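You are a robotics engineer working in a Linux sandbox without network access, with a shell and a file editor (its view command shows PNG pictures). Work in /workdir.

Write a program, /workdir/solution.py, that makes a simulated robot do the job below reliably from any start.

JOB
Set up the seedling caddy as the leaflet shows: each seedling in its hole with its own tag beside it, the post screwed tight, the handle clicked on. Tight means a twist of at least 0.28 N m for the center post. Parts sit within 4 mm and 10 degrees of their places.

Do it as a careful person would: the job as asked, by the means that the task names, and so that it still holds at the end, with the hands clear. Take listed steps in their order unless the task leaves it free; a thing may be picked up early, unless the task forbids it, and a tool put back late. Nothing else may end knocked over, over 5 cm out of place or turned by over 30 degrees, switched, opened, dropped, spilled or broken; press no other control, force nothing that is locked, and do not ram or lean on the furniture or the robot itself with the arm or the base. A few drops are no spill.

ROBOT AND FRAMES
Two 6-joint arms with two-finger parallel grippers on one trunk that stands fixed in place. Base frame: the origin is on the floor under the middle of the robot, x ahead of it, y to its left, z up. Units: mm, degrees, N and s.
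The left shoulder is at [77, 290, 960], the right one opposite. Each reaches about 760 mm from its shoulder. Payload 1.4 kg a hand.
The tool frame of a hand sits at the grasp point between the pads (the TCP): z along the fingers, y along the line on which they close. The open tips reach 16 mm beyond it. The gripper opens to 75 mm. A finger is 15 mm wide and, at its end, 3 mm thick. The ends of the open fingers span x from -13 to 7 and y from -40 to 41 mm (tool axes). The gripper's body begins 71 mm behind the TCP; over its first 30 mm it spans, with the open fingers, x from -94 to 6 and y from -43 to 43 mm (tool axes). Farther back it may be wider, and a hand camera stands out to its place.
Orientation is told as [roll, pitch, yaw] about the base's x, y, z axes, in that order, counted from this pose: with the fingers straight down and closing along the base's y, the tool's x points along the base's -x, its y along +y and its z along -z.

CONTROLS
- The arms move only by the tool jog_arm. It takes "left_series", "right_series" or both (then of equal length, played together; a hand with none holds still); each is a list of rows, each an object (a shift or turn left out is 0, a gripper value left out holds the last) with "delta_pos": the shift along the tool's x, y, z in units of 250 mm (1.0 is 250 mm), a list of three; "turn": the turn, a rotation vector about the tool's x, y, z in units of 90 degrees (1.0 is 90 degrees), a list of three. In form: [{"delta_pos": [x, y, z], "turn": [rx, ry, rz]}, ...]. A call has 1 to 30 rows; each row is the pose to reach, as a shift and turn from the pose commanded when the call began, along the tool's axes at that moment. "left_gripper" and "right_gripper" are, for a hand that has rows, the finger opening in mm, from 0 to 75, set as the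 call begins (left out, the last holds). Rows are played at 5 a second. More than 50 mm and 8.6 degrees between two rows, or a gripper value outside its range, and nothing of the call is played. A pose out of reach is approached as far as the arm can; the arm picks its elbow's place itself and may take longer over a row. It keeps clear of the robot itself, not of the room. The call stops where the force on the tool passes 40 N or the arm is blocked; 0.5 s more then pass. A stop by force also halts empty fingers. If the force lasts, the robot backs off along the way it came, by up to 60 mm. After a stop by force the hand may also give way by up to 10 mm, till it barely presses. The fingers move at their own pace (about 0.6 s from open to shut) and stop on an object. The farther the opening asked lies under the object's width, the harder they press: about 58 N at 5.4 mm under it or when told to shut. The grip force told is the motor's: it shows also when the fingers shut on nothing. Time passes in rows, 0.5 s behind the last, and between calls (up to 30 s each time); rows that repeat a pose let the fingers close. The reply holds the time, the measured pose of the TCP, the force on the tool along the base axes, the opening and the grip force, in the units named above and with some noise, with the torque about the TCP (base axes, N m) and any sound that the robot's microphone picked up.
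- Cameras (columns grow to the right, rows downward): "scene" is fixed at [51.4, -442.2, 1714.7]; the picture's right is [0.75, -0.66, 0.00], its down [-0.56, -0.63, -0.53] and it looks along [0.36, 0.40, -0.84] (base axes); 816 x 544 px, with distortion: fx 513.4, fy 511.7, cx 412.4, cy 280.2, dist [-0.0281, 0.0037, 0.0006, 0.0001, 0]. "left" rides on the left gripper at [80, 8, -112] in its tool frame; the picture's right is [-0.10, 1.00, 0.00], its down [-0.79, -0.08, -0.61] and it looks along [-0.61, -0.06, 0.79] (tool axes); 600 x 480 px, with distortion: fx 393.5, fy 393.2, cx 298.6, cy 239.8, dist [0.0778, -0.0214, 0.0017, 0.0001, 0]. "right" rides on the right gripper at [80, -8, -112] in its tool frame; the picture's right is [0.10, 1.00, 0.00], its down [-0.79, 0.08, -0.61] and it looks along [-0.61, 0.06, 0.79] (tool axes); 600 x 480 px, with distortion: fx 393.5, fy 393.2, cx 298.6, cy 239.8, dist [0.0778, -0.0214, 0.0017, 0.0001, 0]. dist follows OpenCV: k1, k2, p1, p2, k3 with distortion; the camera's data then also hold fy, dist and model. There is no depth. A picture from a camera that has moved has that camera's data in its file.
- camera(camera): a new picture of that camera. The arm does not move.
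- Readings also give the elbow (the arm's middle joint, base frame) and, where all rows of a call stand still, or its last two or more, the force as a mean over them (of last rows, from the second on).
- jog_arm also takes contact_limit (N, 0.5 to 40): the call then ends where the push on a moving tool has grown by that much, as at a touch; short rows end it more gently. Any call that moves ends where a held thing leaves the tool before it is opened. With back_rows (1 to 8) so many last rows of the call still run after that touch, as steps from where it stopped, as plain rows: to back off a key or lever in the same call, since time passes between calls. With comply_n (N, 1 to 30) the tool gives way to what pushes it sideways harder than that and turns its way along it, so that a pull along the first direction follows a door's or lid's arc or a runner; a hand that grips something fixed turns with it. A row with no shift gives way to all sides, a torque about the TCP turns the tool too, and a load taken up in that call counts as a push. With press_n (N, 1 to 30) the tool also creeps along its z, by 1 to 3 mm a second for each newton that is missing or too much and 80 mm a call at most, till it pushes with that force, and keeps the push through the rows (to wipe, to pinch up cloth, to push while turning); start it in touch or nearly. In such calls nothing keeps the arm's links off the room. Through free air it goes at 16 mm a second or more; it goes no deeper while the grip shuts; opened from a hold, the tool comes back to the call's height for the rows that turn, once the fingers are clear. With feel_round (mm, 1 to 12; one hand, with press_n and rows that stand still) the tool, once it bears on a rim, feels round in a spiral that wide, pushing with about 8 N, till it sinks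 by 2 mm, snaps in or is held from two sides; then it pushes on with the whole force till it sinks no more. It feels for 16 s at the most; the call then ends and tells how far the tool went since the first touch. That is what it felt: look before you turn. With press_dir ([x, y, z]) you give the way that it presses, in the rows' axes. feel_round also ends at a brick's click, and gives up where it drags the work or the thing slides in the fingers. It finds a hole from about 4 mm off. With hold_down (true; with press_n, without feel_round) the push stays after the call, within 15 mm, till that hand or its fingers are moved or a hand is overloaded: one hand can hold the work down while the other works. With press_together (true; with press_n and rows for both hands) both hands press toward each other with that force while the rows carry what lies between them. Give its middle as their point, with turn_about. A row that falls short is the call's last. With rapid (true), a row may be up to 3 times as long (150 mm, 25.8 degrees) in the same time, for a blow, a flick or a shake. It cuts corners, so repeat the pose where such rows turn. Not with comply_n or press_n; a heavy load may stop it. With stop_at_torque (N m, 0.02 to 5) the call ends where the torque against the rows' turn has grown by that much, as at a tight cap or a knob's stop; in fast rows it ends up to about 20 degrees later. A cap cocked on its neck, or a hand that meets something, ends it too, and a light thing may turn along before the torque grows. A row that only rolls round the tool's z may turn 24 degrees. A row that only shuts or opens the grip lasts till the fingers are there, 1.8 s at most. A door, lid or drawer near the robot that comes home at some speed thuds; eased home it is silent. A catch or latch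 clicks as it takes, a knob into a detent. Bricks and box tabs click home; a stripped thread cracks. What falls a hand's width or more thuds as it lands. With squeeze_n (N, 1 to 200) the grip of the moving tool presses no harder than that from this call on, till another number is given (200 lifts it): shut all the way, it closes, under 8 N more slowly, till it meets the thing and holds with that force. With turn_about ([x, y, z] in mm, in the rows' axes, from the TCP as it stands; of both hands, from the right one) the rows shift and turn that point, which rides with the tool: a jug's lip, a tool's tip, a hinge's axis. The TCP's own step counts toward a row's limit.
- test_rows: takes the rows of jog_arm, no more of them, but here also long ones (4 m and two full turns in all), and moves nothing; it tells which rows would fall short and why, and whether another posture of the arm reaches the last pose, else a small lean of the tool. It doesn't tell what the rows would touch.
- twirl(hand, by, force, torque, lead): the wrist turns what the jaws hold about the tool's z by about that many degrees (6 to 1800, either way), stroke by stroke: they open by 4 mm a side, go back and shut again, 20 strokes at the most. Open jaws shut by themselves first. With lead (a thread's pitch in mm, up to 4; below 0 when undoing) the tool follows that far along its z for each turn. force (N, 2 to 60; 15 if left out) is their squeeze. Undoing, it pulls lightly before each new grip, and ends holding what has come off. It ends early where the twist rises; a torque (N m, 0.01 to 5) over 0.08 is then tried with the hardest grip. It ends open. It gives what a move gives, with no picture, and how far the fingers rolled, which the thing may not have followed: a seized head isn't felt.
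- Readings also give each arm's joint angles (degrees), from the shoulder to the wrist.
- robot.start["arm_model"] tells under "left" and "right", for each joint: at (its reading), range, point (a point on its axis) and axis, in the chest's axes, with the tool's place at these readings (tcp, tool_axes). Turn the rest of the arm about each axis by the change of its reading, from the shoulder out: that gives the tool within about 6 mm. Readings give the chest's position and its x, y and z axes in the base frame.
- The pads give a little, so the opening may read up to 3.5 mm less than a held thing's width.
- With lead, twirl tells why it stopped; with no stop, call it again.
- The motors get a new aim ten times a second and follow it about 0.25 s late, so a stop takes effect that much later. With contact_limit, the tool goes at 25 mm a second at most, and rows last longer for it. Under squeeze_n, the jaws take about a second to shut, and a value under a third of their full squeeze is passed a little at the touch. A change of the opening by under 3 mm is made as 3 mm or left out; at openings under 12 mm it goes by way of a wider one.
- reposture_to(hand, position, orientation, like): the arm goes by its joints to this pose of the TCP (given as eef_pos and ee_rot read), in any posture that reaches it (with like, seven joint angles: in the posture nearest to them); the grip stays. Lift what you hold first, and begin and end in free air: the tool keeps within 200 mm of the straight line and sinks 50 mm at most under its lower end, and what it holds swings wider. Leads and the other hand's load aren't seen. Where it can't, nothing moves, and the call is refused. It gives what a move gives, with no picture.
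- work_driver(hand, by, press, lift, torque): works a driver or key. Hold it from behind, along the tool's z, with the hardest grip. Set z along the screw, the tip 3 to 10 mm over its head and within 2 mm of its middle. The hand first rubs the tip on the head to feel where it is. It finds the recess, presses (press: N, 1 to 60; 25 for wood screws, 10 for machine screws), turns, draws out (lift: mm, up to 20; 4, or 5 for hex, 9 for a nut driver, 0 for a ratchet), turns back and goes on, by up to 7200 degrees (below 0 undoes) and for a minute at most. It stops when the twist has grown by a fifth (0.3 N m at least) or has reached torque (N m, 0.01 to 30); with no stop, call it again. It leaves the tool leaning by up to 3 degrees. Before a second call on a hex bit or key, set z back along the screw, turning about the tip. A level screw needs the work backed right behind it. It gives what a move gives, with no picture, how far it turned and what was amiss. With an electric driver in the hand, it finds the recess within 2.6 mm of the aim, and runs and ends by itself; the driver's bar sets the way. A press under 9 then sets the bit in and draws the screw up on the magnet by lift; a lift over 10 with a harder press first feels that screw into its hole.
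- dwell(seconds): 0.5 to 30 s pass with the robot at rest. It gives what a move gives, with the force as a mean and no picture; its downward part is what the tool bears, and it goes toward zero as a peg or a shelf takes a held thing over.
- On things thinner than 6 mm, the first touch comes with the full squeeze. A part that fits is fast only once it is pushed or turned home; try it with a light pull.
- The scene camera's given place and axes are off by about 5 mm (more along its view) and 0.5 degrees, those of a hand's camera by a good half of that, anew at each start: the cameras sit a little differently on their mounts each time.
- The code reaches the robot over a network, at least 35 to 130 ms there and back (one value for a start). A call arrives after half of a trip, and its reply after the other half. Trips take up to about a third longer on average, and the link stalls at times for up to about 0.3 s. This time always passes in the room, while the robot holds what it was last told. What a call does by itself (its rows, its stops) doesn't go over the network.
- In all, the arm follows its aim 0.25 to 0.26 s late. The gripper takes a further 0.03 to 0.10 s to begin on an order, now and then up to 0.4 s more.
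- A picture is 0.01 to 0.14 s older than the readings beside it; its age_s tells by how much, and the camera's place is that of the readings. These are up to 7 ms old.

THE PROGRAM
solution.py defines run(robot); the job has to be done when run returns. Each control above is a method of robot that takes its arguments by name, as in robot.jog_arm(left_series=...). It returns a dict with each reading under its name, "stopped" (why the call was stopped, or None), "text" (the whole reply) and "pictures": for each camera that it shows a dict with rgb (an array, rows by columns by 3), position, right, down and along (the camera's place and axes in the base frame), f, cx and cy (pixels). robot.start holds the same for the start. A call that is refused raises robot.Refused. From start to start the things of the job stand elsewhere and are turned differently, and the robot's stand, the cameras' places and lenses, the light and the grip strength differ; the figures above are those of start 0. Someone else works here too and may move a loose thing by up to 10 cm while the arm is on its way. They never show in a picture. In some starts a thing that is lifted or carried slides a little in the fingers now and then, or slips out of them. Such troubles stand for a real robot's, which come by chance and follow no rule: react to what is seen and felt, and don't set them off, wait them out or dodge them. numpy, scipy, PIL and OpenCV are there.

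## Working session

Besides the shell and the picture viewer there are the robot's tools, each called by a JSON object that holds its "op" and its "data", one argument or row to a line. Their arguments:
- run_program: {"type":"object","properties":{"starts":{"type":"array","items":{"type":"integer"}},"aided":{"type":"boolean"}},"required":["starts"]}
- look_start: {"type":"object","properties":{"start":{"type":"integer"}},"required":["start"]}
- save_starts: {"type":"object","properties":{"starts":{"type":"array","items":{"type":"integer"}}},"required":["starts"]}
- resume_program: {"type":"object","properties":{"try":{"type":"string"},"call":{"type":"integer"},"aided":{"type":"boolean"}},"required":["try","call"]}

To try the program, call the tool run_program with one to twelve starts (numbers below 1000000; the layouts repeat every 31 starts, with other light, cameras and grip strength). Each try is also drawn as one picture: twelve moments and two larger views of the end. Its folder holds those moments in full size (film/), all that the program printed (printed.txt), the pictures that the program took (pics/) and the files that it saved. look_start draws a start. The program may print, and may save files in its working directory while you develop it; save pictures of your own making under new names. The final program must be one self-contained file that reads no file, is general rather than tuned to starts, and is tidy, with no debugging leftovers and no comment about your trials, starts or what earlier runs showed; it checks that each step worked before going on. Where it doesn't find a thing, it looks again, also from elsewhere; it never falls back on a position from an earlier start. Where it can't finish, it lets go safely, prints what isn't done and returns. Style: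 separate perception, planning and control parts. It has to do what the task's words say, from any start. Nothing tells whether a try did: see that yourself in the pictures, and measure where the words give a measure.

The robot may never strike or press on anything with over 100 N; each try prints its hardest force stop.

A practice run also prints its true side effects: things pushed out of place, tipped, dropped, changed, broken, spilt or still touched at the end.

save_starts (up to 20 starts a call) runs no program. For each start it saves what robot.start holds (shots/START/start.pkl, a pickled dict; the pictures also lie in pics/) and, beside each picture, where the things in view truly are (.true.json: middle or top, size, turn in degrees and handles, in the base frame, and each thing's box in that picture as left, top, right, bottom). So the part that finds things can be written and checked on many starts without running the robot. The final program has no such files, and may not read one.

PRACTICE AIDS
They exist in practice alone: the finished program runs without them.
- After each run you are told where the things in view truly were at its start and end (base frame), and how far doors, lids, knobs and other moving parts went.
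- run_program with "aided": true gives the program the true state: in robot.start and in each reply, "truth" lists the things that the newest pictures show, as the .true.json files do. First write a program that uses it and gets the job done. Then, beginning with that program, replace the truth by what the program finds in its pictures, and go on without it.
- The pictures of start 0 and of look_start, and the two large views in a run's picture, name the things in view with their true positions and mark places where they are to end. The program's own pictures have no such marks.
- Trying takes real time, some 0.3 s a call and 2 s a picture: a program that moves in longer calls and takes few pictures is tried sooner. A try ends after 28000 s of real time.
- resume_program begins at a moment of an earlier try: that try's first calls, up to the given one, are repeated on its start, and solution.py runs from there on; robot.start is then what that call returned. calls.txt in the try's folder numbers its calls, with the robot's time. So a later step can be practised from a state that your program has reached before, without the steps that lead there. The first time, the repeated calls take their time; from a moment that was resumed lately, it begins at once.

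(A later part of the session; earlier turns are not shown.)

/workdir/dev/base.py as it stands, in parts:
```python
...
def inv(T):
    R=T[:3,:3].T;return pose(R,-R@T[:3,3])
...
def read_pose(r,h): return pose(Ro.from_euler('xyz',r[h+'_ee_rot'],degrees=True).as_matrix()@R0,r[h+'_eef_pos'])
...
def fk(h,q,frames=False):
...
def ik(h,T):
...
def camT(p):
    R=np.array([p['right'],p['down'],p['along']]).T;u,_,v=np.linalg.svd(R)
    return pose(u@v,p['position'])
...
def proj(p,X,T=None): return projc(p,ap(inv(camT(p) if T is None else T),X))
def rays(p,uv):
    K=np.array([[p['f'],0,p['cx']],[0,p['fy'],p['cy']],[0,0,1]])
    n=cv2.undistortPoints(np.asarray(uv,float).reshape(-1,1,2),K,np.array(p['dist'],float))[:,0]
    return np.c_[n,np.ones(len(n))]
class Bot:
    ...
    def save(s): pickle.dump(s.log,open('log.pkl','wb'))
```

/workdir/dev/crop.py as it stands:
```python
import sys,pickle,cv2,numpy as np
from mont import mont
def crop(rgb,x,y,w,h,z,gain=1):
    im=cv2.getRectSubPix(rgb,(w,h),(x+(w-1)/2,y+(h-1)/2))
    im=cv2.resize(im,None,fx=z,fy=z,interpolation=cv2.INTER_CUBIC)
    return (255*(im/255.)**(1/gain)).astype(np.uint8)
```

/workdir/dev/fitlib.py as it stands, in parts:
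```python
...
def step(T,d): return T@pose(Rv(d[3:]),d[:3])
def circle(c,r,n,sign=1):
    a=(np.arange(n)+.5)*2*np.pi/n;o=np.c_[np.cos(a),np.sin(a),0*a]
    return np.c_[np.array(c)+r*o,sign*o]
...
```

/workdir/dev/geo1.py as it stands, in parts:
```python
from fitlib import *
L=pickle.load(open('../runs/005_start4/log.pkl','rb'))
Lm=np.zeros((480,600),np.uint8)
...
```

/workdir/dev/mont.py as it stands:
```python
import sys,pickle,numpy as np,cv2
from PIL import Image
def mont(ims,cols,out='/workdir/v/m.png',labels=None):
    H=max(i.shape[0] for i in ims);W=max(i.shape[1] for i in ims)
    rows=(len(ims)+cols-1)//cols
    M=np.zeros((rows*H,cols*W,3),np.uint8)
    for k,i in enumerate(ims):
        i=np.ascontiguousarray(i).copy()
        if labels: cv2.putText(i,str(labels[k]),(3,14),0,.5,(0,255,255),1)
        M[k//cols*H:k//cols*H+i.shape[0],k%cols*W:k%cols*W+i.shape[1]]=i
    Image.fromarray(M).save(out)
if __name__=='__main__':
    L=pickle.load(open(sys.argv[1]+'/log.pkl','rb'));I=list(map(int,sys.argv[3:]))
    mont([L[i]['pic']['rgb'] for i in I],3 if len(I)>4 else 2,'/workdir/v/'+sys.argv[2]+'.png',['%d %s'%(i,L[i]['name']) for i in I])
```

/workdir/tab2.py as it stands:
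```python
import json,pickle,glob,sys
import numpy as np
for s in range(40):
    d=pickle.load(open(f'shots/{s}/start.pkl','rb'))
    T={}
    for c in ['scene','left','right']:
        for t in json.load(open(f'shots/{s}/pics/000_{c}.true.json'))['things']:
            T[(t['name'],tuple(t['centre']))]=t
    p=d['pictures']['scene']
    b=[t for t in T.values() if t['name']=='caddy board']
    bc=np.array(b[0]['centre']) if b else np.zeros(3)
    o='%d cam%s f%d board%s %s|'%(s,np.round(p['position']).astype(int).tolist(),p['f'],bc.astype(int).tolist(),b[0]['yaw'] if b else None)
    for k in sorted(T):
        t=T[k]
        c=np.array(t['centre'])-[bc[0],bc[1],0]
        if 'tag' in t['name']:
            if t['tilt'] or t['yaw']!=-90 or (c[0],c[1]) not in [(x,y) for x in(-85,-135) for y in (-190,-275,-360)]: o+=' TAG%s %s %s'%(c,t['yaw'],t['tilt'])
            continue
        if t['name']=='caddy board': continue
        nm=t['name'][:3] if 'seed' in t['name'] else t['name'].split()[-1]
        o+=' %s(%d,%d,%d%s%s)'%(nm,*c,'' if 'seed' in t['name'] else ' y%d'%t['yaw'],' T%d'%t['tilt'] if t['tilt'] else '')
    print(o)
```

View /workdir/v/m.png

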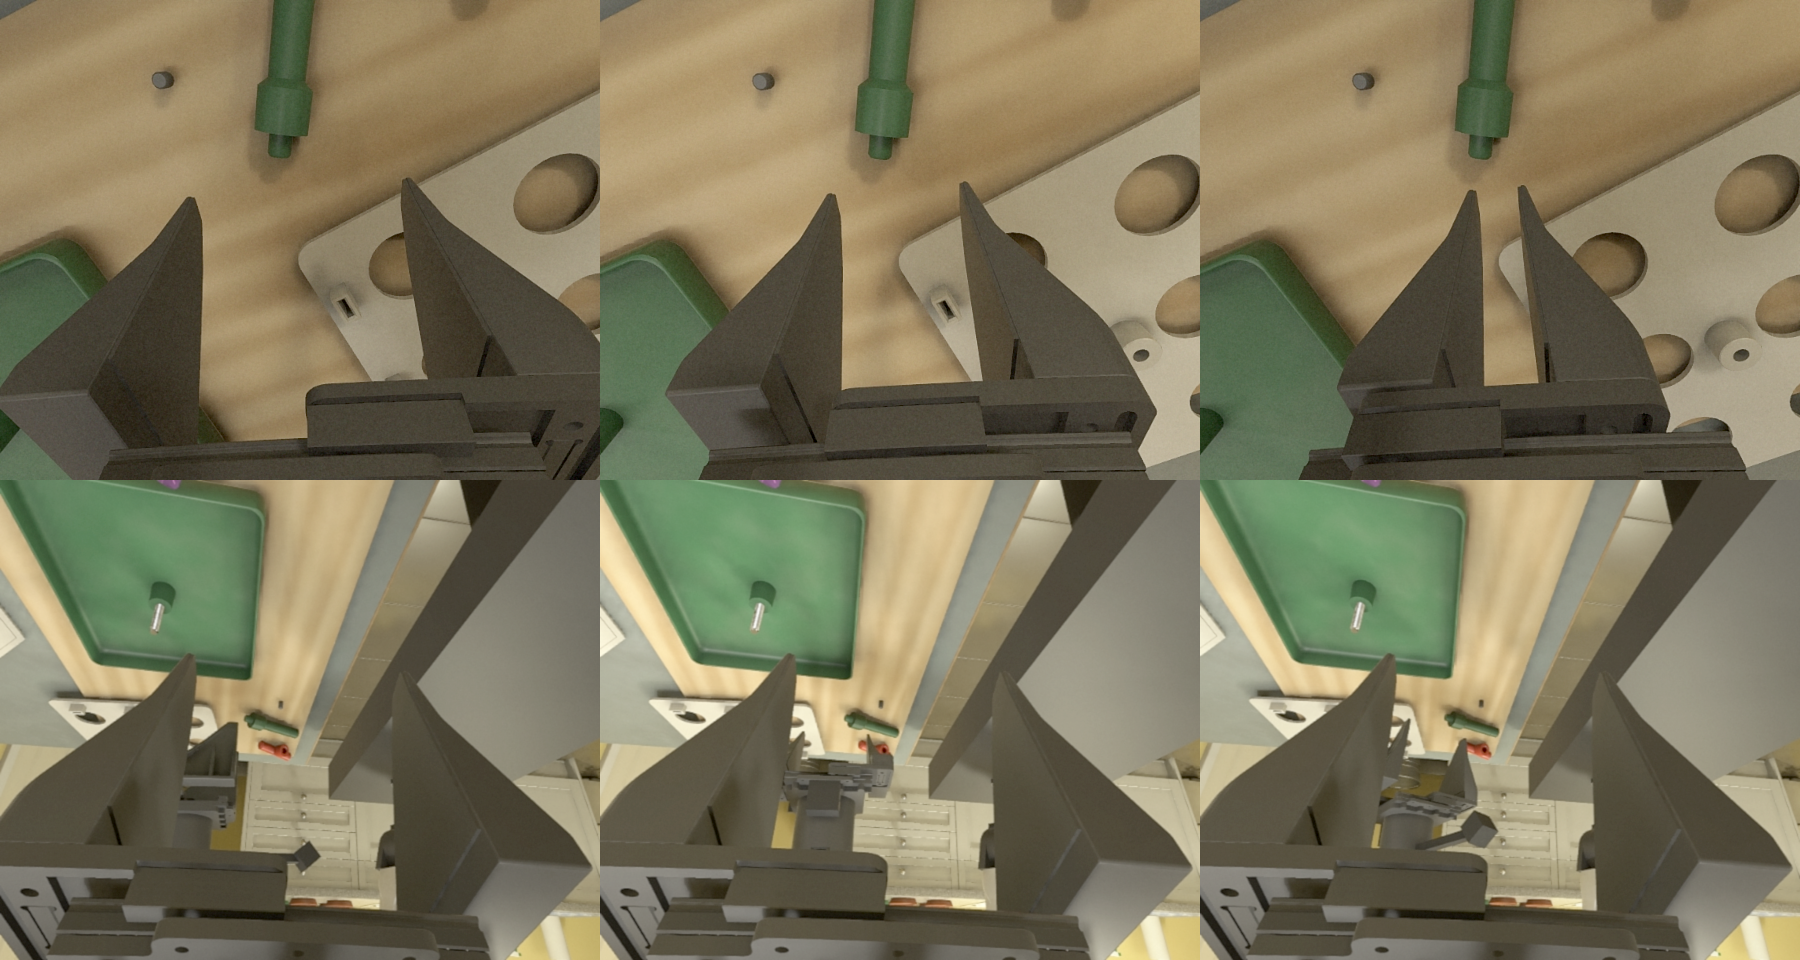

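```bash
cd /workdir/dev; cat > t.py <<'E'
from crop import *
from fitlib import *
L=pickle.load(open('../runs/006_start4/log.pkl','rb'))
g=lambda i:L[i]['pic']['rgb']
mont([crop(g(52),160,230,175,175,3,1.2),crop(g(53),160,230,175,175,3,1.2),crop(g(54),160,220,175,175,3,1.2),crop(g(46),140,180,105,105,5,2),crop(g(46),375,165,105,105,5,2),crop(g(50),240,170,105,105,5,2)],3)
C=pickle.load(open('cal.pkl','rb'))
M=step(C[0]['M'],np.array([.35,.8,3.4,.1,-.13,-.13]));print(M)
p=L[46]['pic']
def tri(obs,s):
    A=[];b=[]
    for w,uv in obs:
        d=M[:3,:3]@rays(p,[uv])[0];d/=np.linalg.norm(d);o=M[:3,3]-[0,s*w/2,0];P=np.eye(3)-np.outer(d,d);A.append(P);b.append(P@o)
    return np.linalg.lstsq(np.vstack(A),np.concatenate(b),rcond=None)[0]
for n,s,o in [('tip',-1,[(75,(191,197)),(45,(232,193.5)),(15,(273,190))]),('tipR',1,[(75,(407,178)),(45,(364.5,182)),(15,(322,186))]),
 ('outerbase',-1,[(75,(-1,397)),(45,(66,393)),(15,(138,388))]),('innerbase',-1,[(75,(89,391)),(45,(161,385))]),('knee',-1,[(75,(153,245)),(45,(202,238)),(15,(250,233))]),('groove',-1,[(75,(108,358)),(45,(173,354)),(15,(243,349))]),('outR',1,[(45,(514,329)),(15,(438,334))])]:
    print(n,tri(o,s))
# inner face plane intersections at opening 75
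def onplane(uv,y):
    d=M[:3,:3]@rays(p,[uv])[0];return M[:3,3]+d*(y-M[1,3])/d[1]
for uv in[(194,198),(202,222),(202,260),(200,350),(198,440),(150,290),(108,358)]: print(uv,onplane(uv,-37.5))
for uv in[(404,180),(401,205),(405,250),(416,315),(429,377)]: print(uv,onplane(uv,37.5))
E
python3 t.py
```

```text
[[  -0.1    -0.79   -0.61   77.38]
 [   1.     -0.07   -0.06    7.23]
 [   0.01   -0.61    0.79 -109.6 ]
 [   0.      0.      0.      1.  ]]
tip [ 6.25 -2.01 13.59]
tipR [ 5.94  0.69 14.63]
outerbase [  3.58 -27.27 -60.91]
innerbase [  6.06  -5.96 -62.45]
knee [  7.5   -7.14 -14.3 ]
groove [  7.05  -4.7  -55.53]
outR [  8.86  21.97 -55.49]
(194, 198) [  7.31 -37.5   10.69]
(202, 222) [ -3.61 -37.5   11.36]
(202, 260) [-12.77 -37.5    0.19]
(200, 350) [-31.48 -37.5  -25.17]
(198, 440) [-48.17 -37.5  -46.81]
(150, 290) [  9.72 -37.5  -37.62]
(108, 358) [ 13.5  -37.5  -60.41]
(404, 180) [ 4.51 37.5  16.19]
(401, 205) [-7.15 37.5  17.78]
(405, 250) [-19.96  37.5    6.35]
(416, 315) [-31.74  37.5  -15.25]
(429, 377) [-38.85  37.5  -34.77]
```

View /workdir/v/m.png

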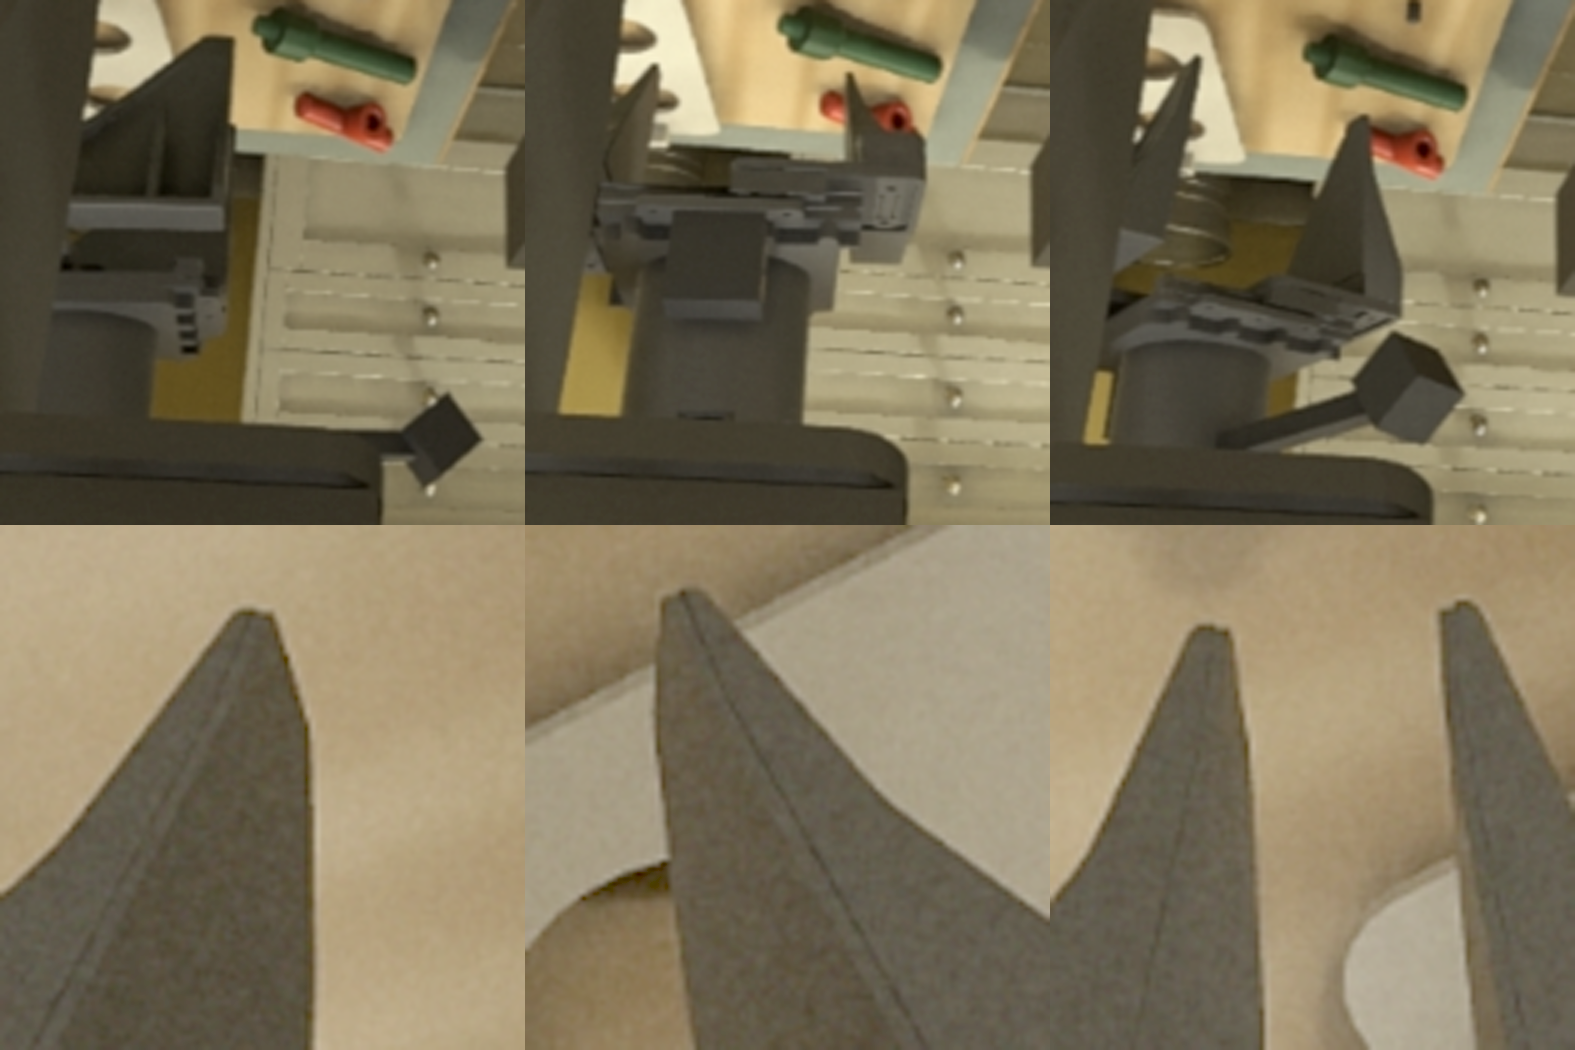

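```bash
cd /workdir
mkdir -p dev/src; cat > dev/src/10_basics.py <<'E'
"""Sets up the seedling caddy: plate, seedlings, tags, center post, carry handle.

The file has five parts: the shapes of the things, the arms' kinematics, perception, planning and
control. The job at the end puts them together. Units are mm, degrees, N and s; poses are 4 x 4 matrices.
"""
import itertools
from dataclasses import dataclass, field

import cv2
import numpy as np
from scipy.spatial import ConvexHull
from scipy.spatial.transform import Rotation

X, Y, Z = np.eye(3)


def rot(axis, degrees):
    """Rotation matrix about a unit axis; an array of angles gives a stack of matrices."""
    return turn(np.multiply.outer(degrees, axis))


def turn(vector):
    """Rotation matrix (or stack) for a rotation vector in degrees."""
    vector = np.asarray(vector, float)
    flat = Rotation.from_rotvec(vector.reshape(-1, 3), degrees=True).as_matrix()
    return flat.reshape(vector.shape[:-1] + (3, 3))


def turn_of(matrix):
    """Rotation vector in degrees of a rotation matrix or pose."""
    return Rotation.from_matrix(matrix[..., :3, :3]).as_rotvec(degrees=True)


def pose(place=(0, 0, 0), axes=np.eye(3)):
    place, axes = np.asarray(place, float), np.asarray(axes, float)
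    out = np.zeros(np.broadcast_shapes(place.shape[:-1], axes.shape[:-2]) + (4, 4))
    out[..., :3, :3], out[..., :3, 3], out[..., 3, 3] = axes, place, 1
    return out


def inverse(frame):
    back = np.swapaxes(frame[..., :3, :3], -1, -2)
    return pose(-(back @ frame[..., :3, 3:])[..., 0], back)


def carry(frame, points):
    """Points (n x 3, or one) given in a frame, told in the frame's parent."""
    points = np.asarray(points, float)
    if points.ndim == 1:
        return frame[..., :3, :3] @ points + frame[..., :3, 3]
    return points @ np.swapaxes(frame[..., :3, :3], -1, -2) + frame[..., None, :3, 3]


def shifted(frame, shift):
    return pose(shift) @ frame


def nudged(frame, change):
    """The frame shifted by change[:3] and turned about its own origin by change[3:], in parent axes."""
    return pose(frame[:3, 3] + change[:3], turn(change[3:]) @ frame[:3, :3])


def change_between(start, end):
    """The inverse of nudged."""
    return np.concatenate([end[:3, 3] - start[:3, 3], turn_of(end[:3, :3] @ start[:3, :3].T)])


def length(vectors):
    return np.linalg.norm(vectors, axis=-1)


def unit(vectors):
    return vectors / np.maximum(length(vectors), 1e-12)[..., None]


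def angle_between(first, second):
    return np.degrees(np.arccos(np.clip(np.sum(unit(first) * unit(second), -1), -1, 1)))


def heading(vector):
    return np.degrees(np.arctan2(vector[..., 1], vector[..., 0]))


def wrapped(degrees, period=360):
    return (degrees + period / 2) % period - period / 2
E
cat > dev/geo4.py <<'E'
# geometry fits with hull silhouettes
from fitlib import *
import sys
def ring(r,z,n=32,ph=0):
    a=(np.arange(n)+ph)*2*np.pi/n;return np.c_[r*np.cos(a),r*np.sin(a),z+0*a]
def lathe(prof,n=32,ph=0): return np.vstack([ring(r,z,n,ph) for r,z in prof])
def rr(a,b,r,n=6):
    t=np.concatenate([np.linspace(0,90,n)+90*k for k in range(4)]);c=np.repeat([[1,1],[-1,1],[-1,-1],[1,-1]],n,0)
    return c*[a-r,b-r]+r*np.c_[np.cos(np.radians(t)),np.sin(np.radians(t))]
def prism(xy,z0,z1): return np.vstack([np.c_[xy,np.full(len(xy),z)] for z in(z0,z1)])
def sil(p,T,V,sp=4,use=None):
    """samples (solid, i, j, t), normals"""
    U=[proj(p,v,T).astype(np.float32) for v in V];H=[cv2.convexHull(u,returnPoints=False)[:,0] for u in U];out=[];N=[]
    for k,(u,h) in enumerate(zip(U,H)):
        if use is not None and k not in use: continue
        c=u[h].mean(0);d=u[np.roll(h,-1)]-u[h];ln=np.linalg.norm(d,axis=1);cum=np.r_[0,np.cumsum(ln)]
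        for s in np.arange(sp/2,min(cum[-1],5000),sp):
            e=np.searchsorted(cum,s)-1;t=(s-cum[e])/ln[e];q=u[h[e]]+t*d[e];n=np.array([d[e,1],-d[e,0]])/ln[e];n*=np.sign(n@(q-c))
            if any(cv2.pointPolygonTest(U[m][H[m]],tuple(map(float,q)),True)>-1.5 for m in range(len(V)) if m!=k): continue
            out.append((k,h[e],h[(e+1)%len(h)],t));N.append(n)
    return np.array(out),np.array(N)
def pts(V,S):
    off=np.r_[0,np.cumsum([len(v) for v in V])];A=np.vstack(V);k=S[:,0].astype(int)
    return A[off[k]+S[:,1].astype(int)]*(1-S[:,3:])+A[off[k]+S[:,2].astype(int)]*S[:,3:]
Lm=np.zeros((480,600),np.uint8)
cv2.fillPoly(Lm,[np.array([[0,388],[184,192],[198,192],[207,225],[203,440],[302,436],[302,382],[426,375],[398,215],[398,175],[413,172],[460,245],[570,315],[600,360],[600,480],[0,480]])],1)
Lm=cv2.dilate(Lm,np.ones((5,5)));MK={'left':Lm,'right':cv2.dilate(Lm[:,::-1].copy(),np.ones((17,17)))}
def srch(img,u,n,R,cls):
    s=np.arange(-R-3,R+3.1,.5);t=np.c_[-n[:,1],n[:,0]];pr=0
    for k in(-1.5,0,1.5):
        m=(u[:,None]+s[None,:,None]*n[:,None]+k*t[:,None]).astype(np.float32)
        pr=pr+cv2.remap(img,m[...,0],m[...,1],cv2.INTER_LINEAR,borderMode=cv2.BORDER_REPLICATE)/3
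    g=np.linalg.norm(pr[:,4:-6]-pr[:,6:-4],axis=2);w=cls(pr[:,1:-9],pr[:,9:-1]);s=s[5:-5]
    pk=(g[:,1:-1]>=g[:,:-2])&(g[:,1:-1]>g[:,2:])&w[:,1:-1]
    sc=np.where(pk,np.sqrt(g[:,1:-1])*np.exp(-.5*(s[1:-1]/(R*.8))**2),0)
    i=sc.argmax(1)+1;r=np.arange(len(u));a,b,c=g[r,i-1],g[r,i],g[r,i+1]
    return s[i]+.25*(a-c)/np.minimum(a-2*b+c,-1e-6),(sc.max(1)>0)&(b>3)
lg=lambda a,i,j:np.log((a[...,i]+4)/(a[...,j]+4))
green=lambda a,b:(lg(a,1,0)>.15)&(lg(b,1,0)<lg(a,1,0)-.2)&(lg(b,1,0)<.15)
red=lambda a,b:(lg(a,0,1)>.75)&(lg(b,0,1)<.7)
def bundle(items,G,model,cls,Rs,free,use=None,prior=.3,show=None,gain=1.3):
    """items: dict(p,T(cam in obj),hand); free: sigma(6) of each camera"""
    K=list(G);G0=np.array([G[k] for k in K],float);T0=[it['T'] for it in items];x=np.r_[G0,np.zeros(6*len(items))];nk=len(K)
    for n_,R in enumerate(Rs):
        V=model(dict(zip(K,x[:nk])));M=[]
        for k,it in enumerate(items):
            T=step(T0[k],x[nk+6*k:][:6]);S,n=sil(it['p'],T,V,4,use);X=pts(V,S);u=proj(it['p'],X,T)
            ok=(u[:,0]>4)&(u[:,0]<595)&(u[:,1]>4)&(u[:,1]<475);ui=np.clip(u,0,[599,479]).astype(int);ok&=MK[it['hand']][ui[:,1],ui[:,0]]==0
            off,f=srch(cv2.GaussianBlur(it['p']['rgb'].astype(np.float32),(0,0),.7),u,n,R,cls);ok&=f
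            M.append((S[ok],(u+off[:,None]*n)[ok],n[ok]))
        def res(x):
            V=model(dict(zip(K,x[:nk])));o=[(x[:nk]-G0)*(30 if R>6 else prior)]
            for k,it in enumerate(items):
                d=x[nk+6*k:][:6];S,v,n=M[k]
                if len(S): o.append(((proj(it['p'],pts(V,S),step(T0[k],d))-v)*n).sum(1))
                o.append(d/free)
            return np.concatenate(o)
        s=least_squares(res,x,loss='cauchy',f_scale=max(.5,R/4),max_nfev=6);x=s.x
    G=dict(zip(K,x[:nk]));print({k:round(float(v),2) for k,v in G.items()},np.median(abs(s.fun)),[len(m[0]) for m in M]);print(x[nk:].reshape(-1,6))
    for k,it in enumerate(items): it['T']=step(T0[k],x[nk+6*k:][:6])
    if show:
        ims=[]
        for k in show:
            it=items[k];V=model(G);S,n=sil(it['p'],it['T'],V,3,use);u=proj(it['p'],pts(V,S),it['T']);c=np.clip((u.min(0)+u.max(0))/2,0,[600,480]);w=int(min(np.ptp(u,axis=0).max()+20,600));z=400/w
            A=np.array([[z,0,200-z*c[0]],[0,z,200-z*c[1]]]);im=cv2.warpAffine(it['p']['rgb'],A,(400,400),flags=cv2.INTER_CUBIC);im=(255*(im/255.)**(1/gain)).astype(np.uint8)
            for q in u*z+A[:,2]: cv2.circle(im,tuple(np.round(q).astype(int)),1,(0,0,255),-1)
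            ims.append(im)
        mont(ims,3)
    return G
L5=pickle.load(open('../runs/005_start4/log.pkl','rb'));L6=pickle.load(open('../runs/006_start4/log.pkl','rb'))
def camL(e):
    Tr=read_pose(e['read'],'left');q=ik('left',Tr);M=inv(Tr)@camT(e['pic']);trk=q-ik('left',e['cmd']['left'])
    return pose(None,(0,0,2.68))@fk('left',q+np.array([.72,-.38,1.36,-1.67,2,2.16])+np.array([.65,.04,.01,.04,.1,.17])*trk)@step(M,np.array([.37,.97,3.25,.11,-.13,-.13]))
if __name__=='__main__':
    W=pose(None,(414,80,750))
    it=[dict(p=e['pic'],T=inv(W)@camL(e),hand='left') for e in L5[:5]+L6[24:34]]
    bundle(it,dict(a=98,b=122,r=12,h=20,a0=98),lambda g:[np.vstack([np.c_[rr(g['a'],g['b'],g['r']),np.full(24,g['h'])],np.c_[rr(g['a0'],g['b']+g['a0']-g['a'],g['r']),np.zeros(24)]])],green,[10,8,5,3,2,2],np.array([1,1,1,.2,.2,.2])*2,show=[0,3,4])
    pickle.dump([i['T'] for i in it],open('trayT.pkl','wb'))
    def tri(obs):
        A=[];b=[]
        for k,uv in obs:
            T=it[k]['T'];d=T[:3,:3]@rays(it[k]['p'],[uv])[0];d/=np.linalg.norm(d);P=np.eye(3)-np.outer(d,d);A.append(P);b.append(P@T[:3,3])
        return np.linalg.lstsq(np.vstack(A),np.concatenate(b),rcond=None)[0]
    print('studtip',tri([(3,(290.2,256)),(1,(292.5,232.5)),(2,(286.5,249)),(0,(291,210.5))]))
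    for z in(3,4,20,22,60): print(z,proj(it[3]['p'],np.array([0,0,z]),it[3]['T']))
E
cd dev; time python3 geo4.py
```

```text
{'a': 98.64, 'b': 122.98, 'r': 12.99, 'h': 22.62, 'a0': 96.63} 0.15132266577020437 [125, 211, 250, 120, 97, 120, 143, 222, 138, 151, 171, 170, 141, 175, 224]
[[-0.07 -0.3   0.04  0.06  0.17  0.51]
 [-0.28  0.31 -0.35  0.27 -0.05  0.25]
 [ 0.79 -0.25  0.3   0.33  0.25  0.22]
 [-0.27  0.04 -0.04  0.18  0.08  0.4 ]
 [-0.22 -0.26 -0.03  0.38 -0.14  0.31]
 [ 0.16 -0.14  0.04  0.13  0.19  0.63]
 [-0.12  0.18 -0.06  0.4  -0.1   0.11]
 [ 0.42  0.81  2.   -0.04 -0.04  0.33]
 [-0.06 -0.26 -0.51  0.28  0.15  0.31]
 [-0.21 -0.48 -0.17 -0.12  0.32  0.54]
 [-0.14 -0.46 -0.6   0.36  0.16  0.36]
 [ 0.12 -0.47 -0.75  0.22  0.39  0.24]
 [-0.7  -0.55  0.24  0.12  0.26  0.32]
 [-0.58 -0.79  0.19 -0.06 -0.01  0.08]
 [ 0.68 -0.14  0.31  0.13  0.15  0.41]]
studtip [ 0.03  0.56 58.37]
3 [286.11 191.93]
4 [286.16 193.  ]
20 [287.08 210.44]
22 [287.2  212.67]
60 [289.55 257.87]
real	0m4.158s
user	0m4.657s
sys	0m0.280s
```

View /workdir/v/m.png

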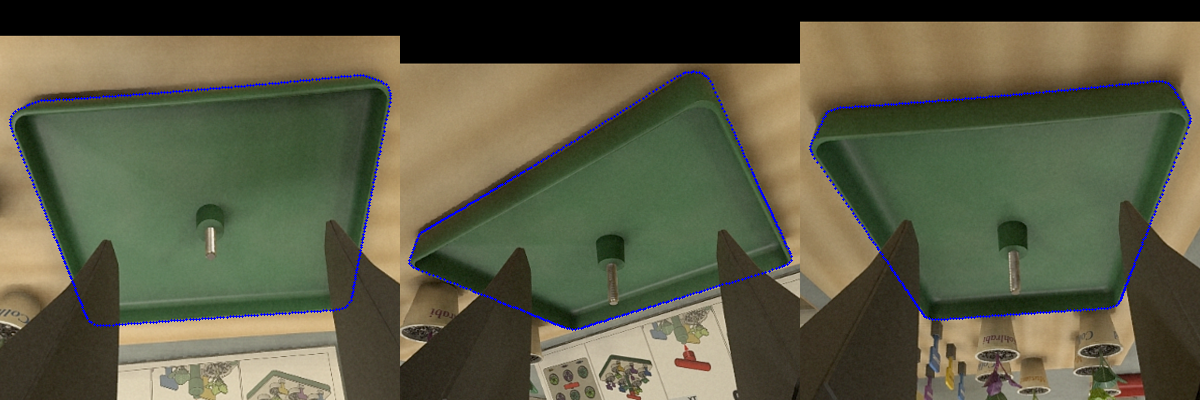

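```bash
cd /workdir/dev; cat > geo5.py <<'E'
from geo4 import *
W=pose(None,(414,80,750))
it=[dict(p=e['pic'],T=inv(W)@camL(e),hand='left') for e in L5[:5]+L6[24:34]]
def tray(g): return [np.vstack([np.c_[rr(98,122,g['r']),np.full(24,g['h'])],np.c_[rr(g['a0'],24+g['a0'],g['r']),np.zeros(24)]])]
bundle(it,dict(r=12,h=22,a0=98),tray,green,[10,8,5,3,2,2],np.array([3,3,3,1,1,1]))
def tri(obs):
    A=[];b=[]
    for k,uv in obs:
        T=it[k]['T'];d=T[:3,:3]@rays(it[k]['p'],[uv])[0];d/=np.linalg.norm(d);P=np.eye(3)-np.outer(d,d);A.append(P);b.append(P@T[:3,3])
    return np.linalg.lstsq(np.vstack(A),np.concatenate(b),rcond=None)[0]
print('studtip',tri([(3,(290.2,256)),(1,(292.5,232.5)),(2,(286.5,249)),(0,(291,210.5))]))
for z in(3,4,20,22,60): print(z,proj(it[3]['p'],np.array([0,0,z]),it[3]['T']))
def axes(z,up=(0,0,1)):
    z=np.array(z)/np.linalg.norm(z);y=np.cross(up,z);y/=np.linalg.norm(y);return np.c_[np.cross(y,z),y,z]
# post: find axis from picture
def back(e,uv,z):
    T=camL(e);d=T[:3,:3]@rays(e['pic'],[uv])[0];return T[:3,3]+d*(z-T[2,3])/d[2]
a=back(L5[12],(414,166),759);b=back(L5[12],(178,192),764);print(a,b,np.linalg.norm(a-b))
W=pose(axes(b-a),(a+b)/2)@pose(None,(0,0,-53))
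it=[dict(p=e['pic'],T=inv(W)@camL(e),hand='left') for e in L5[11:17]+[L6[46]]]
def post(g): return [lathe([(g['r'],0),(g['r'],g['z0'])]),np.vstack([ring(g['r'],g['z0']),lathe([(g['R'],g['z1']),(g['R'],g['z2'])],8,.5)]),lathe([(g['rs'],g['z2']),(g['rs'],106-g['c']),(g['rs']-g['c'],106)])]
bundle(it,dict(r=9,z0=68,z1=72,z2=93,R=13.5,rs=6,c=1),post,green,[10,8,5,3,2,2],np.array([3,3,3,1,1,1]),show=[0,1,2,3,4,6])
os.rename('../v/m.png','../v/a.png')
e=L5[17];a=back(e,(212,202),758.5);b=back(e,(378,207),758.5);s=back(e,(299,142),765)-(a+b)/2;x=(b-a)/np.linalg.norm(b-a);s-=x*(s@x);print(a,b,s)
z=-s/np.linalg.norm(s);W=pose(np.c_[x,np.cross(z,x),z],(a+b)/2)@pose(None,(0,0,-28.5))
it=[dict(p=e['pic'],T=inv(W)@camL(e),hand='left') for e in L5[16:22]+[L5[11],L5[13]]]
def handle(g):
    bar=lathe([(g['r']-g['c'],-40),(g['r'],g['c']-40),(g['r'],40-g['c']),(g['r']-g['c'],40)])[:,[2,0,1]]+[0,0,g['zb']]
    return [bar,lathe([(g['R'],0),(g['R'],g['z1']),(g['R2'],g['z2'])])]
bundle(it,dict(r=8.5,c=2,zb=28.5,R=12,z1=15,R2=9,z2=26),handle,red,[10,8,5,3,2,2],np.array([3,3,3,1,1,1]),show=[0,1,2,3,4,5])
from PIL import Image
Image.fromarray(np.vstack([np.array(Image.open('../v/a.png')),np.array(Image.open('../v/m.png'))])).save('../v/m.png')
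E
python3 geo5.py | grep -v '^ \[\|^\[\['
```

```text
{'r': 12.19, 'h': 25.03, 'a0': 96.98} 0.12255073511709288 [125, 209, 250, 123, 101, 123, 142, 228, 148, 151, 172, 150, 139, 175, 224]
studtip [-0.03  0.26 59.96]
3 [285.9  190.21]
4 [285.96 191.27]
20 [286.93 208.63]
22 [287.05 210.86]
60 [289.55 255.82]
[228.67 378.13 759.  ] [323.36 325.02 764.  ] 108.68198520040039
{'r': 8.78, 'z0': 69.89, 'z1': 74.32, 'z2': 93.88, 'R': 13.86, 'rs': 5.83, 'c': 1.21} 0.11800440765195762 [59, 50, 73, 59, 40, 53, 85]
[292.84 441.8  758.5 ] [229.36 490.84 758.5 ] [-21.72 -28.11   6.5 ]
{'r': 8.76, 'c': 3.12, 'zb': 27.49, 'R': 11.79, 'z1': 16.54, 'R2': 8.83, 'z2': 25.96} 0.182480499988397 [110, 115, 104, 110, 88, 85, 100, 67]
```

View /workdir/v/m.png

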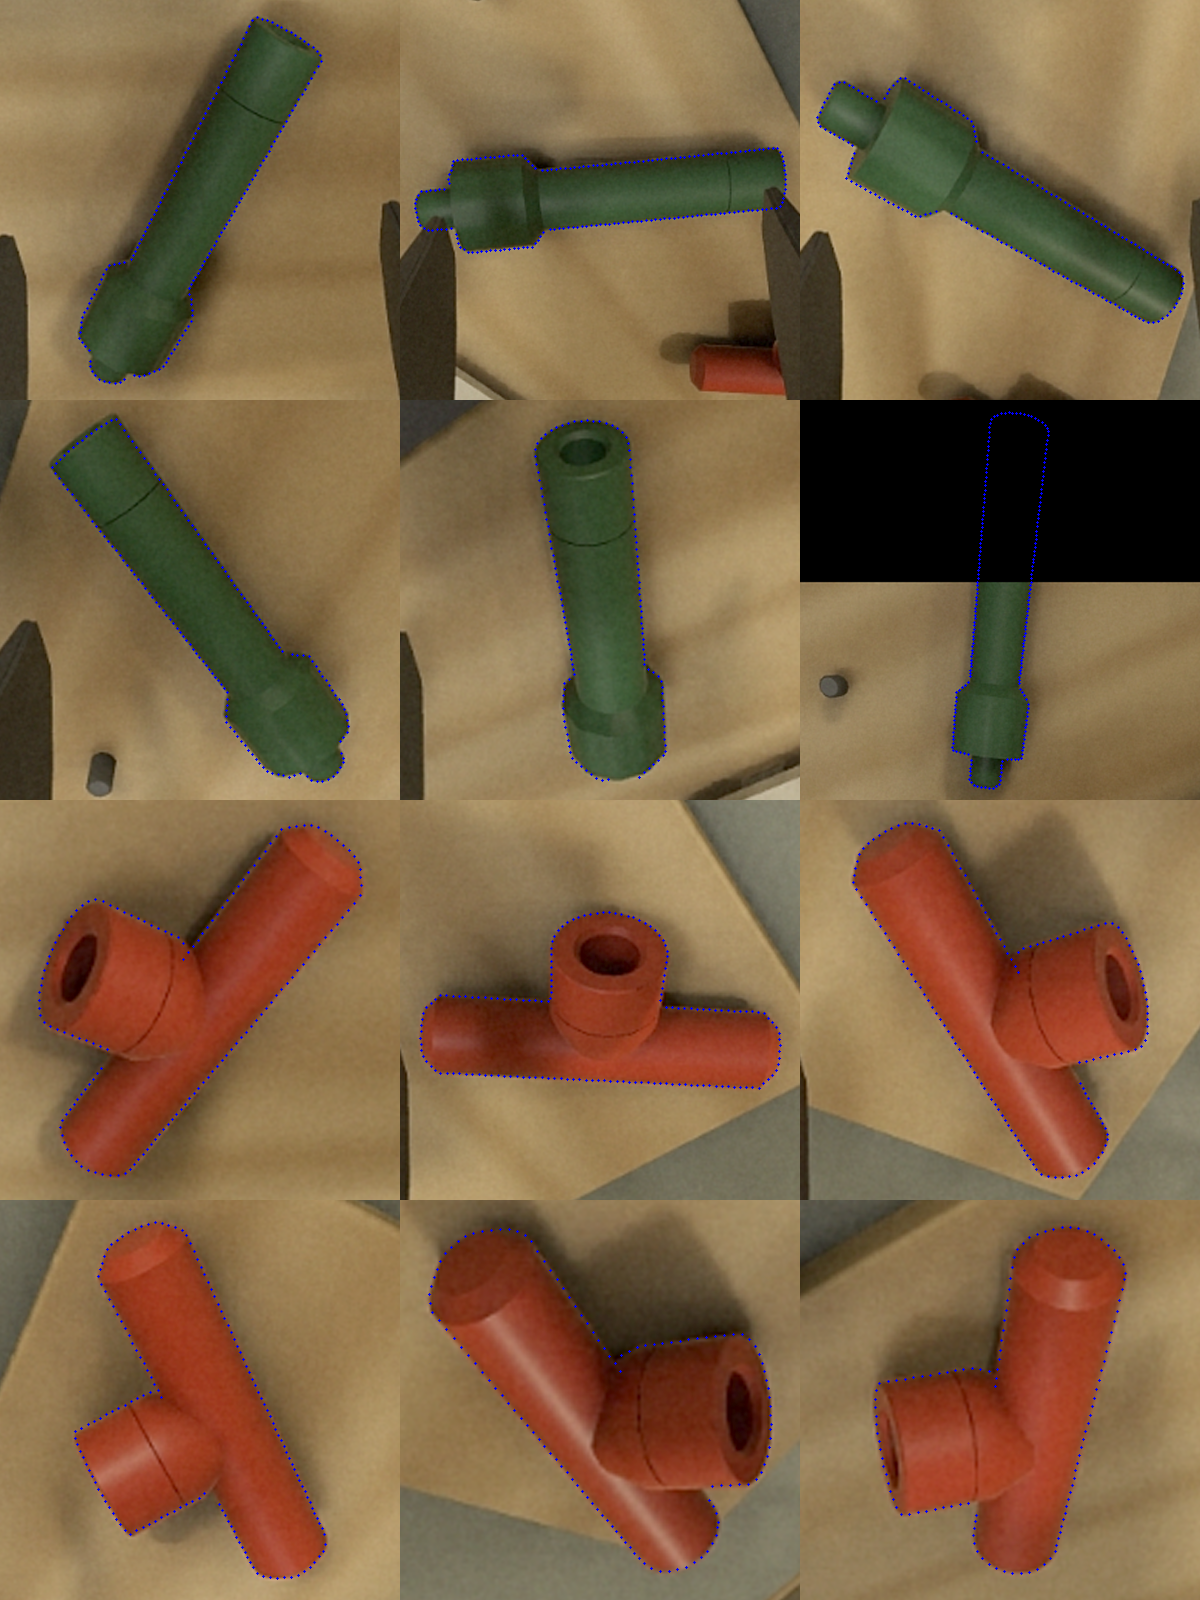

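```bash
cd /workdir/dev; cat > geo6.py <<'E'
from geo4 import *
from crop import crop
TG={'K1':(259,-280),'K2':(259,-195),'M1':(259,-110),'C1':(309,-280),'M2':(309,-195),'C2':(309,-110)}
init={22:dict(K1=(97,129),K2=(300,158),M1=(479,182),M2=(285,245),C1=(108,224)),23:dict(K1=(122,165),K2=(301,188),M1=(462,210),M2=(288,241)),
27:dict(K1=(139,22),K2=(344,57),M1=(528,87),C1=(160,105),M2=(320,131),C2=(466,153)),25:dict(C1=(147,101),M2=(255,220),K2=(324,170),C2=(333,307)),28:dict(K2=(564,116),M2=(458,147),M1=(549,225),C2=(465,240)),24:dict(M2=(251,160),K2=(354,170),C2=(240,310),M1=(321,310))}
it=[]
for i,d in init.items():
    p=L5[i]['pic'];T0=camT(p);X=np.array([TG[k]+(796,) for k in d]);uv=np.array(list(d.values()))
    if i==24: uv=uv+[[0,40],[0,40],[0,0],[0,0]]
    s=least_squares(lambda x:np.r_[(proj(p,X,step(T0,x))-uv).ravel(),x[:3]/5,x[3:]/2],np.zeros(6));print(i,s.x,abs(s.fun).max())
    it.append(dict(p=p,T=step(T0,s.x),hand='right'))
def tags(g):
    V=[]
    for c in TG.values():
        h=prism(rr(19,g['h']/2,g['r']),-1.5,1.5)[:,[2,0,1]]+[c[0],c[1],806-g['h']/2]
        s=prism(rr(g['w'],(38-g['z'])/2,.01,2),-1.5,1.5)[:,[2,0,1]]+[c[0],c[1],750+(38+g['z'])/2];V+=[h,s]
    return V
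def col(a): return (lg(a,1,2)>1.1)|(lg(a,2,1)>.15)
G=bundle(it,dict(h=20,r=4,w=6,z=18),tags,lambda a,b:col(a)&~col(b),[8,6,4,3,2,2],np.array([3,3,3,1,1,1])*2,show=[0,2,4])
os.rename('../v/m.png','../v/a.png')
CU=[(368,-200),(419,-290),(382,-105),(499,-111),(499,-195)]
ims=[]
for k,c in[(2,0),(4,0),(0,0),(4,3),(5,0),(2,2)]:
    p=it[k]['p'];T=it[k]['T'];c=np.array(CU[c]+(750,));m=proj(p,c+[0,0,30],T);z=400/170
    A=np.array([[z,0,200-z*m[0]],[0,z,200-z*m[1]]]);im=cv2.warpAffine(p['rgb'],A,(400,400),flags=cv2.INTER_CUBIC)
    for r,h in[(25,46),(21.5,46),(18,0)]:
        for q in proj(p,ring(r,h,40)+c,T)*z+A[:,2]: cv2.circle(im,tuple(np.round(q).astype(int)),1,(0,0,255),-1)
    ims.append(im)
mont(ims,3)
from PIL import Image
Image.fromarray(np.vstack([np.array(Image.open('../v/a.png')),np.array(Image.open('../v/m.png'))])).save('../v/m.png')
pickle.dump(it,open('tagT.pkl','wb'))
E
python3 geo6.py; grep -l leaflet ../shots/*/pics/*.true.json | head; python3 - <<'E'
import json,glob
for f in glob.glob('/workdir/shots/*/pics/*.true.json'):
    for t in json.load(open(f))['things']:
        if not any(k in t['name'] for k in('tag','seedling','post','handle','plate','tray','board')): print(f,t)
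import pickle
for e in pickle.load(open('/workdir/runs/005_start4/log.pkl','rb')):
    for t in e['truth']:
        if 'leaf' in t['name']: print(t);raise SystemExit
E
```

```text
22 [-9.65  3.82  3.69  0.21  3.23 -2.11] 2.8548503990553513
23 [-5.21  0.63  3.52  0.19  1.74 -2.51] 1.2535012205761236
27 [-7.14 -0.36  0.47  0.1   2.34 -2.36] 1.5091987392564477
25 [-2.41  2.57  2.4  -0.76  1.64 -1.51] 1.3848523208784513
28 [-7.48 -0.07 -0.33 -2.09  2.87 -2.45] 1.4968279538101332
24 [-13.94 -13.64   2.32  -5.21   4.25  -0.67] 3.299902890596968
{'h': 21.43, 'r': 4.32, 'w': 5.81, 'z': 16.72} 0.15888640526992895 [260, 189, 323, 148, 78, 151]
[[ 1.4   2.79 -2.36  1.02 -0.44  0.37]
 [-3.7   2.58 -1.52  1.01  0.91  0.08]
 [-2.4   3.1   1.45  1.14  0.6  -0.03]
 [-7.78  0.94 -0.75  0.55  1.88  0.01]
 [-1.03  0.55  2.43  0.97  0.26  0.81]
 [ 3.83 12.97  1.58  4.14 -0.93 -1.02]]
{'name': 'leaflet', 'centre': [703.0, 0.0, 873.0], 'size': [420.0, 193.0, 265.0], 'yaw': -88.0, 'tilt': 0, 'foot_top_z': [740.0, 1005.0]}
```

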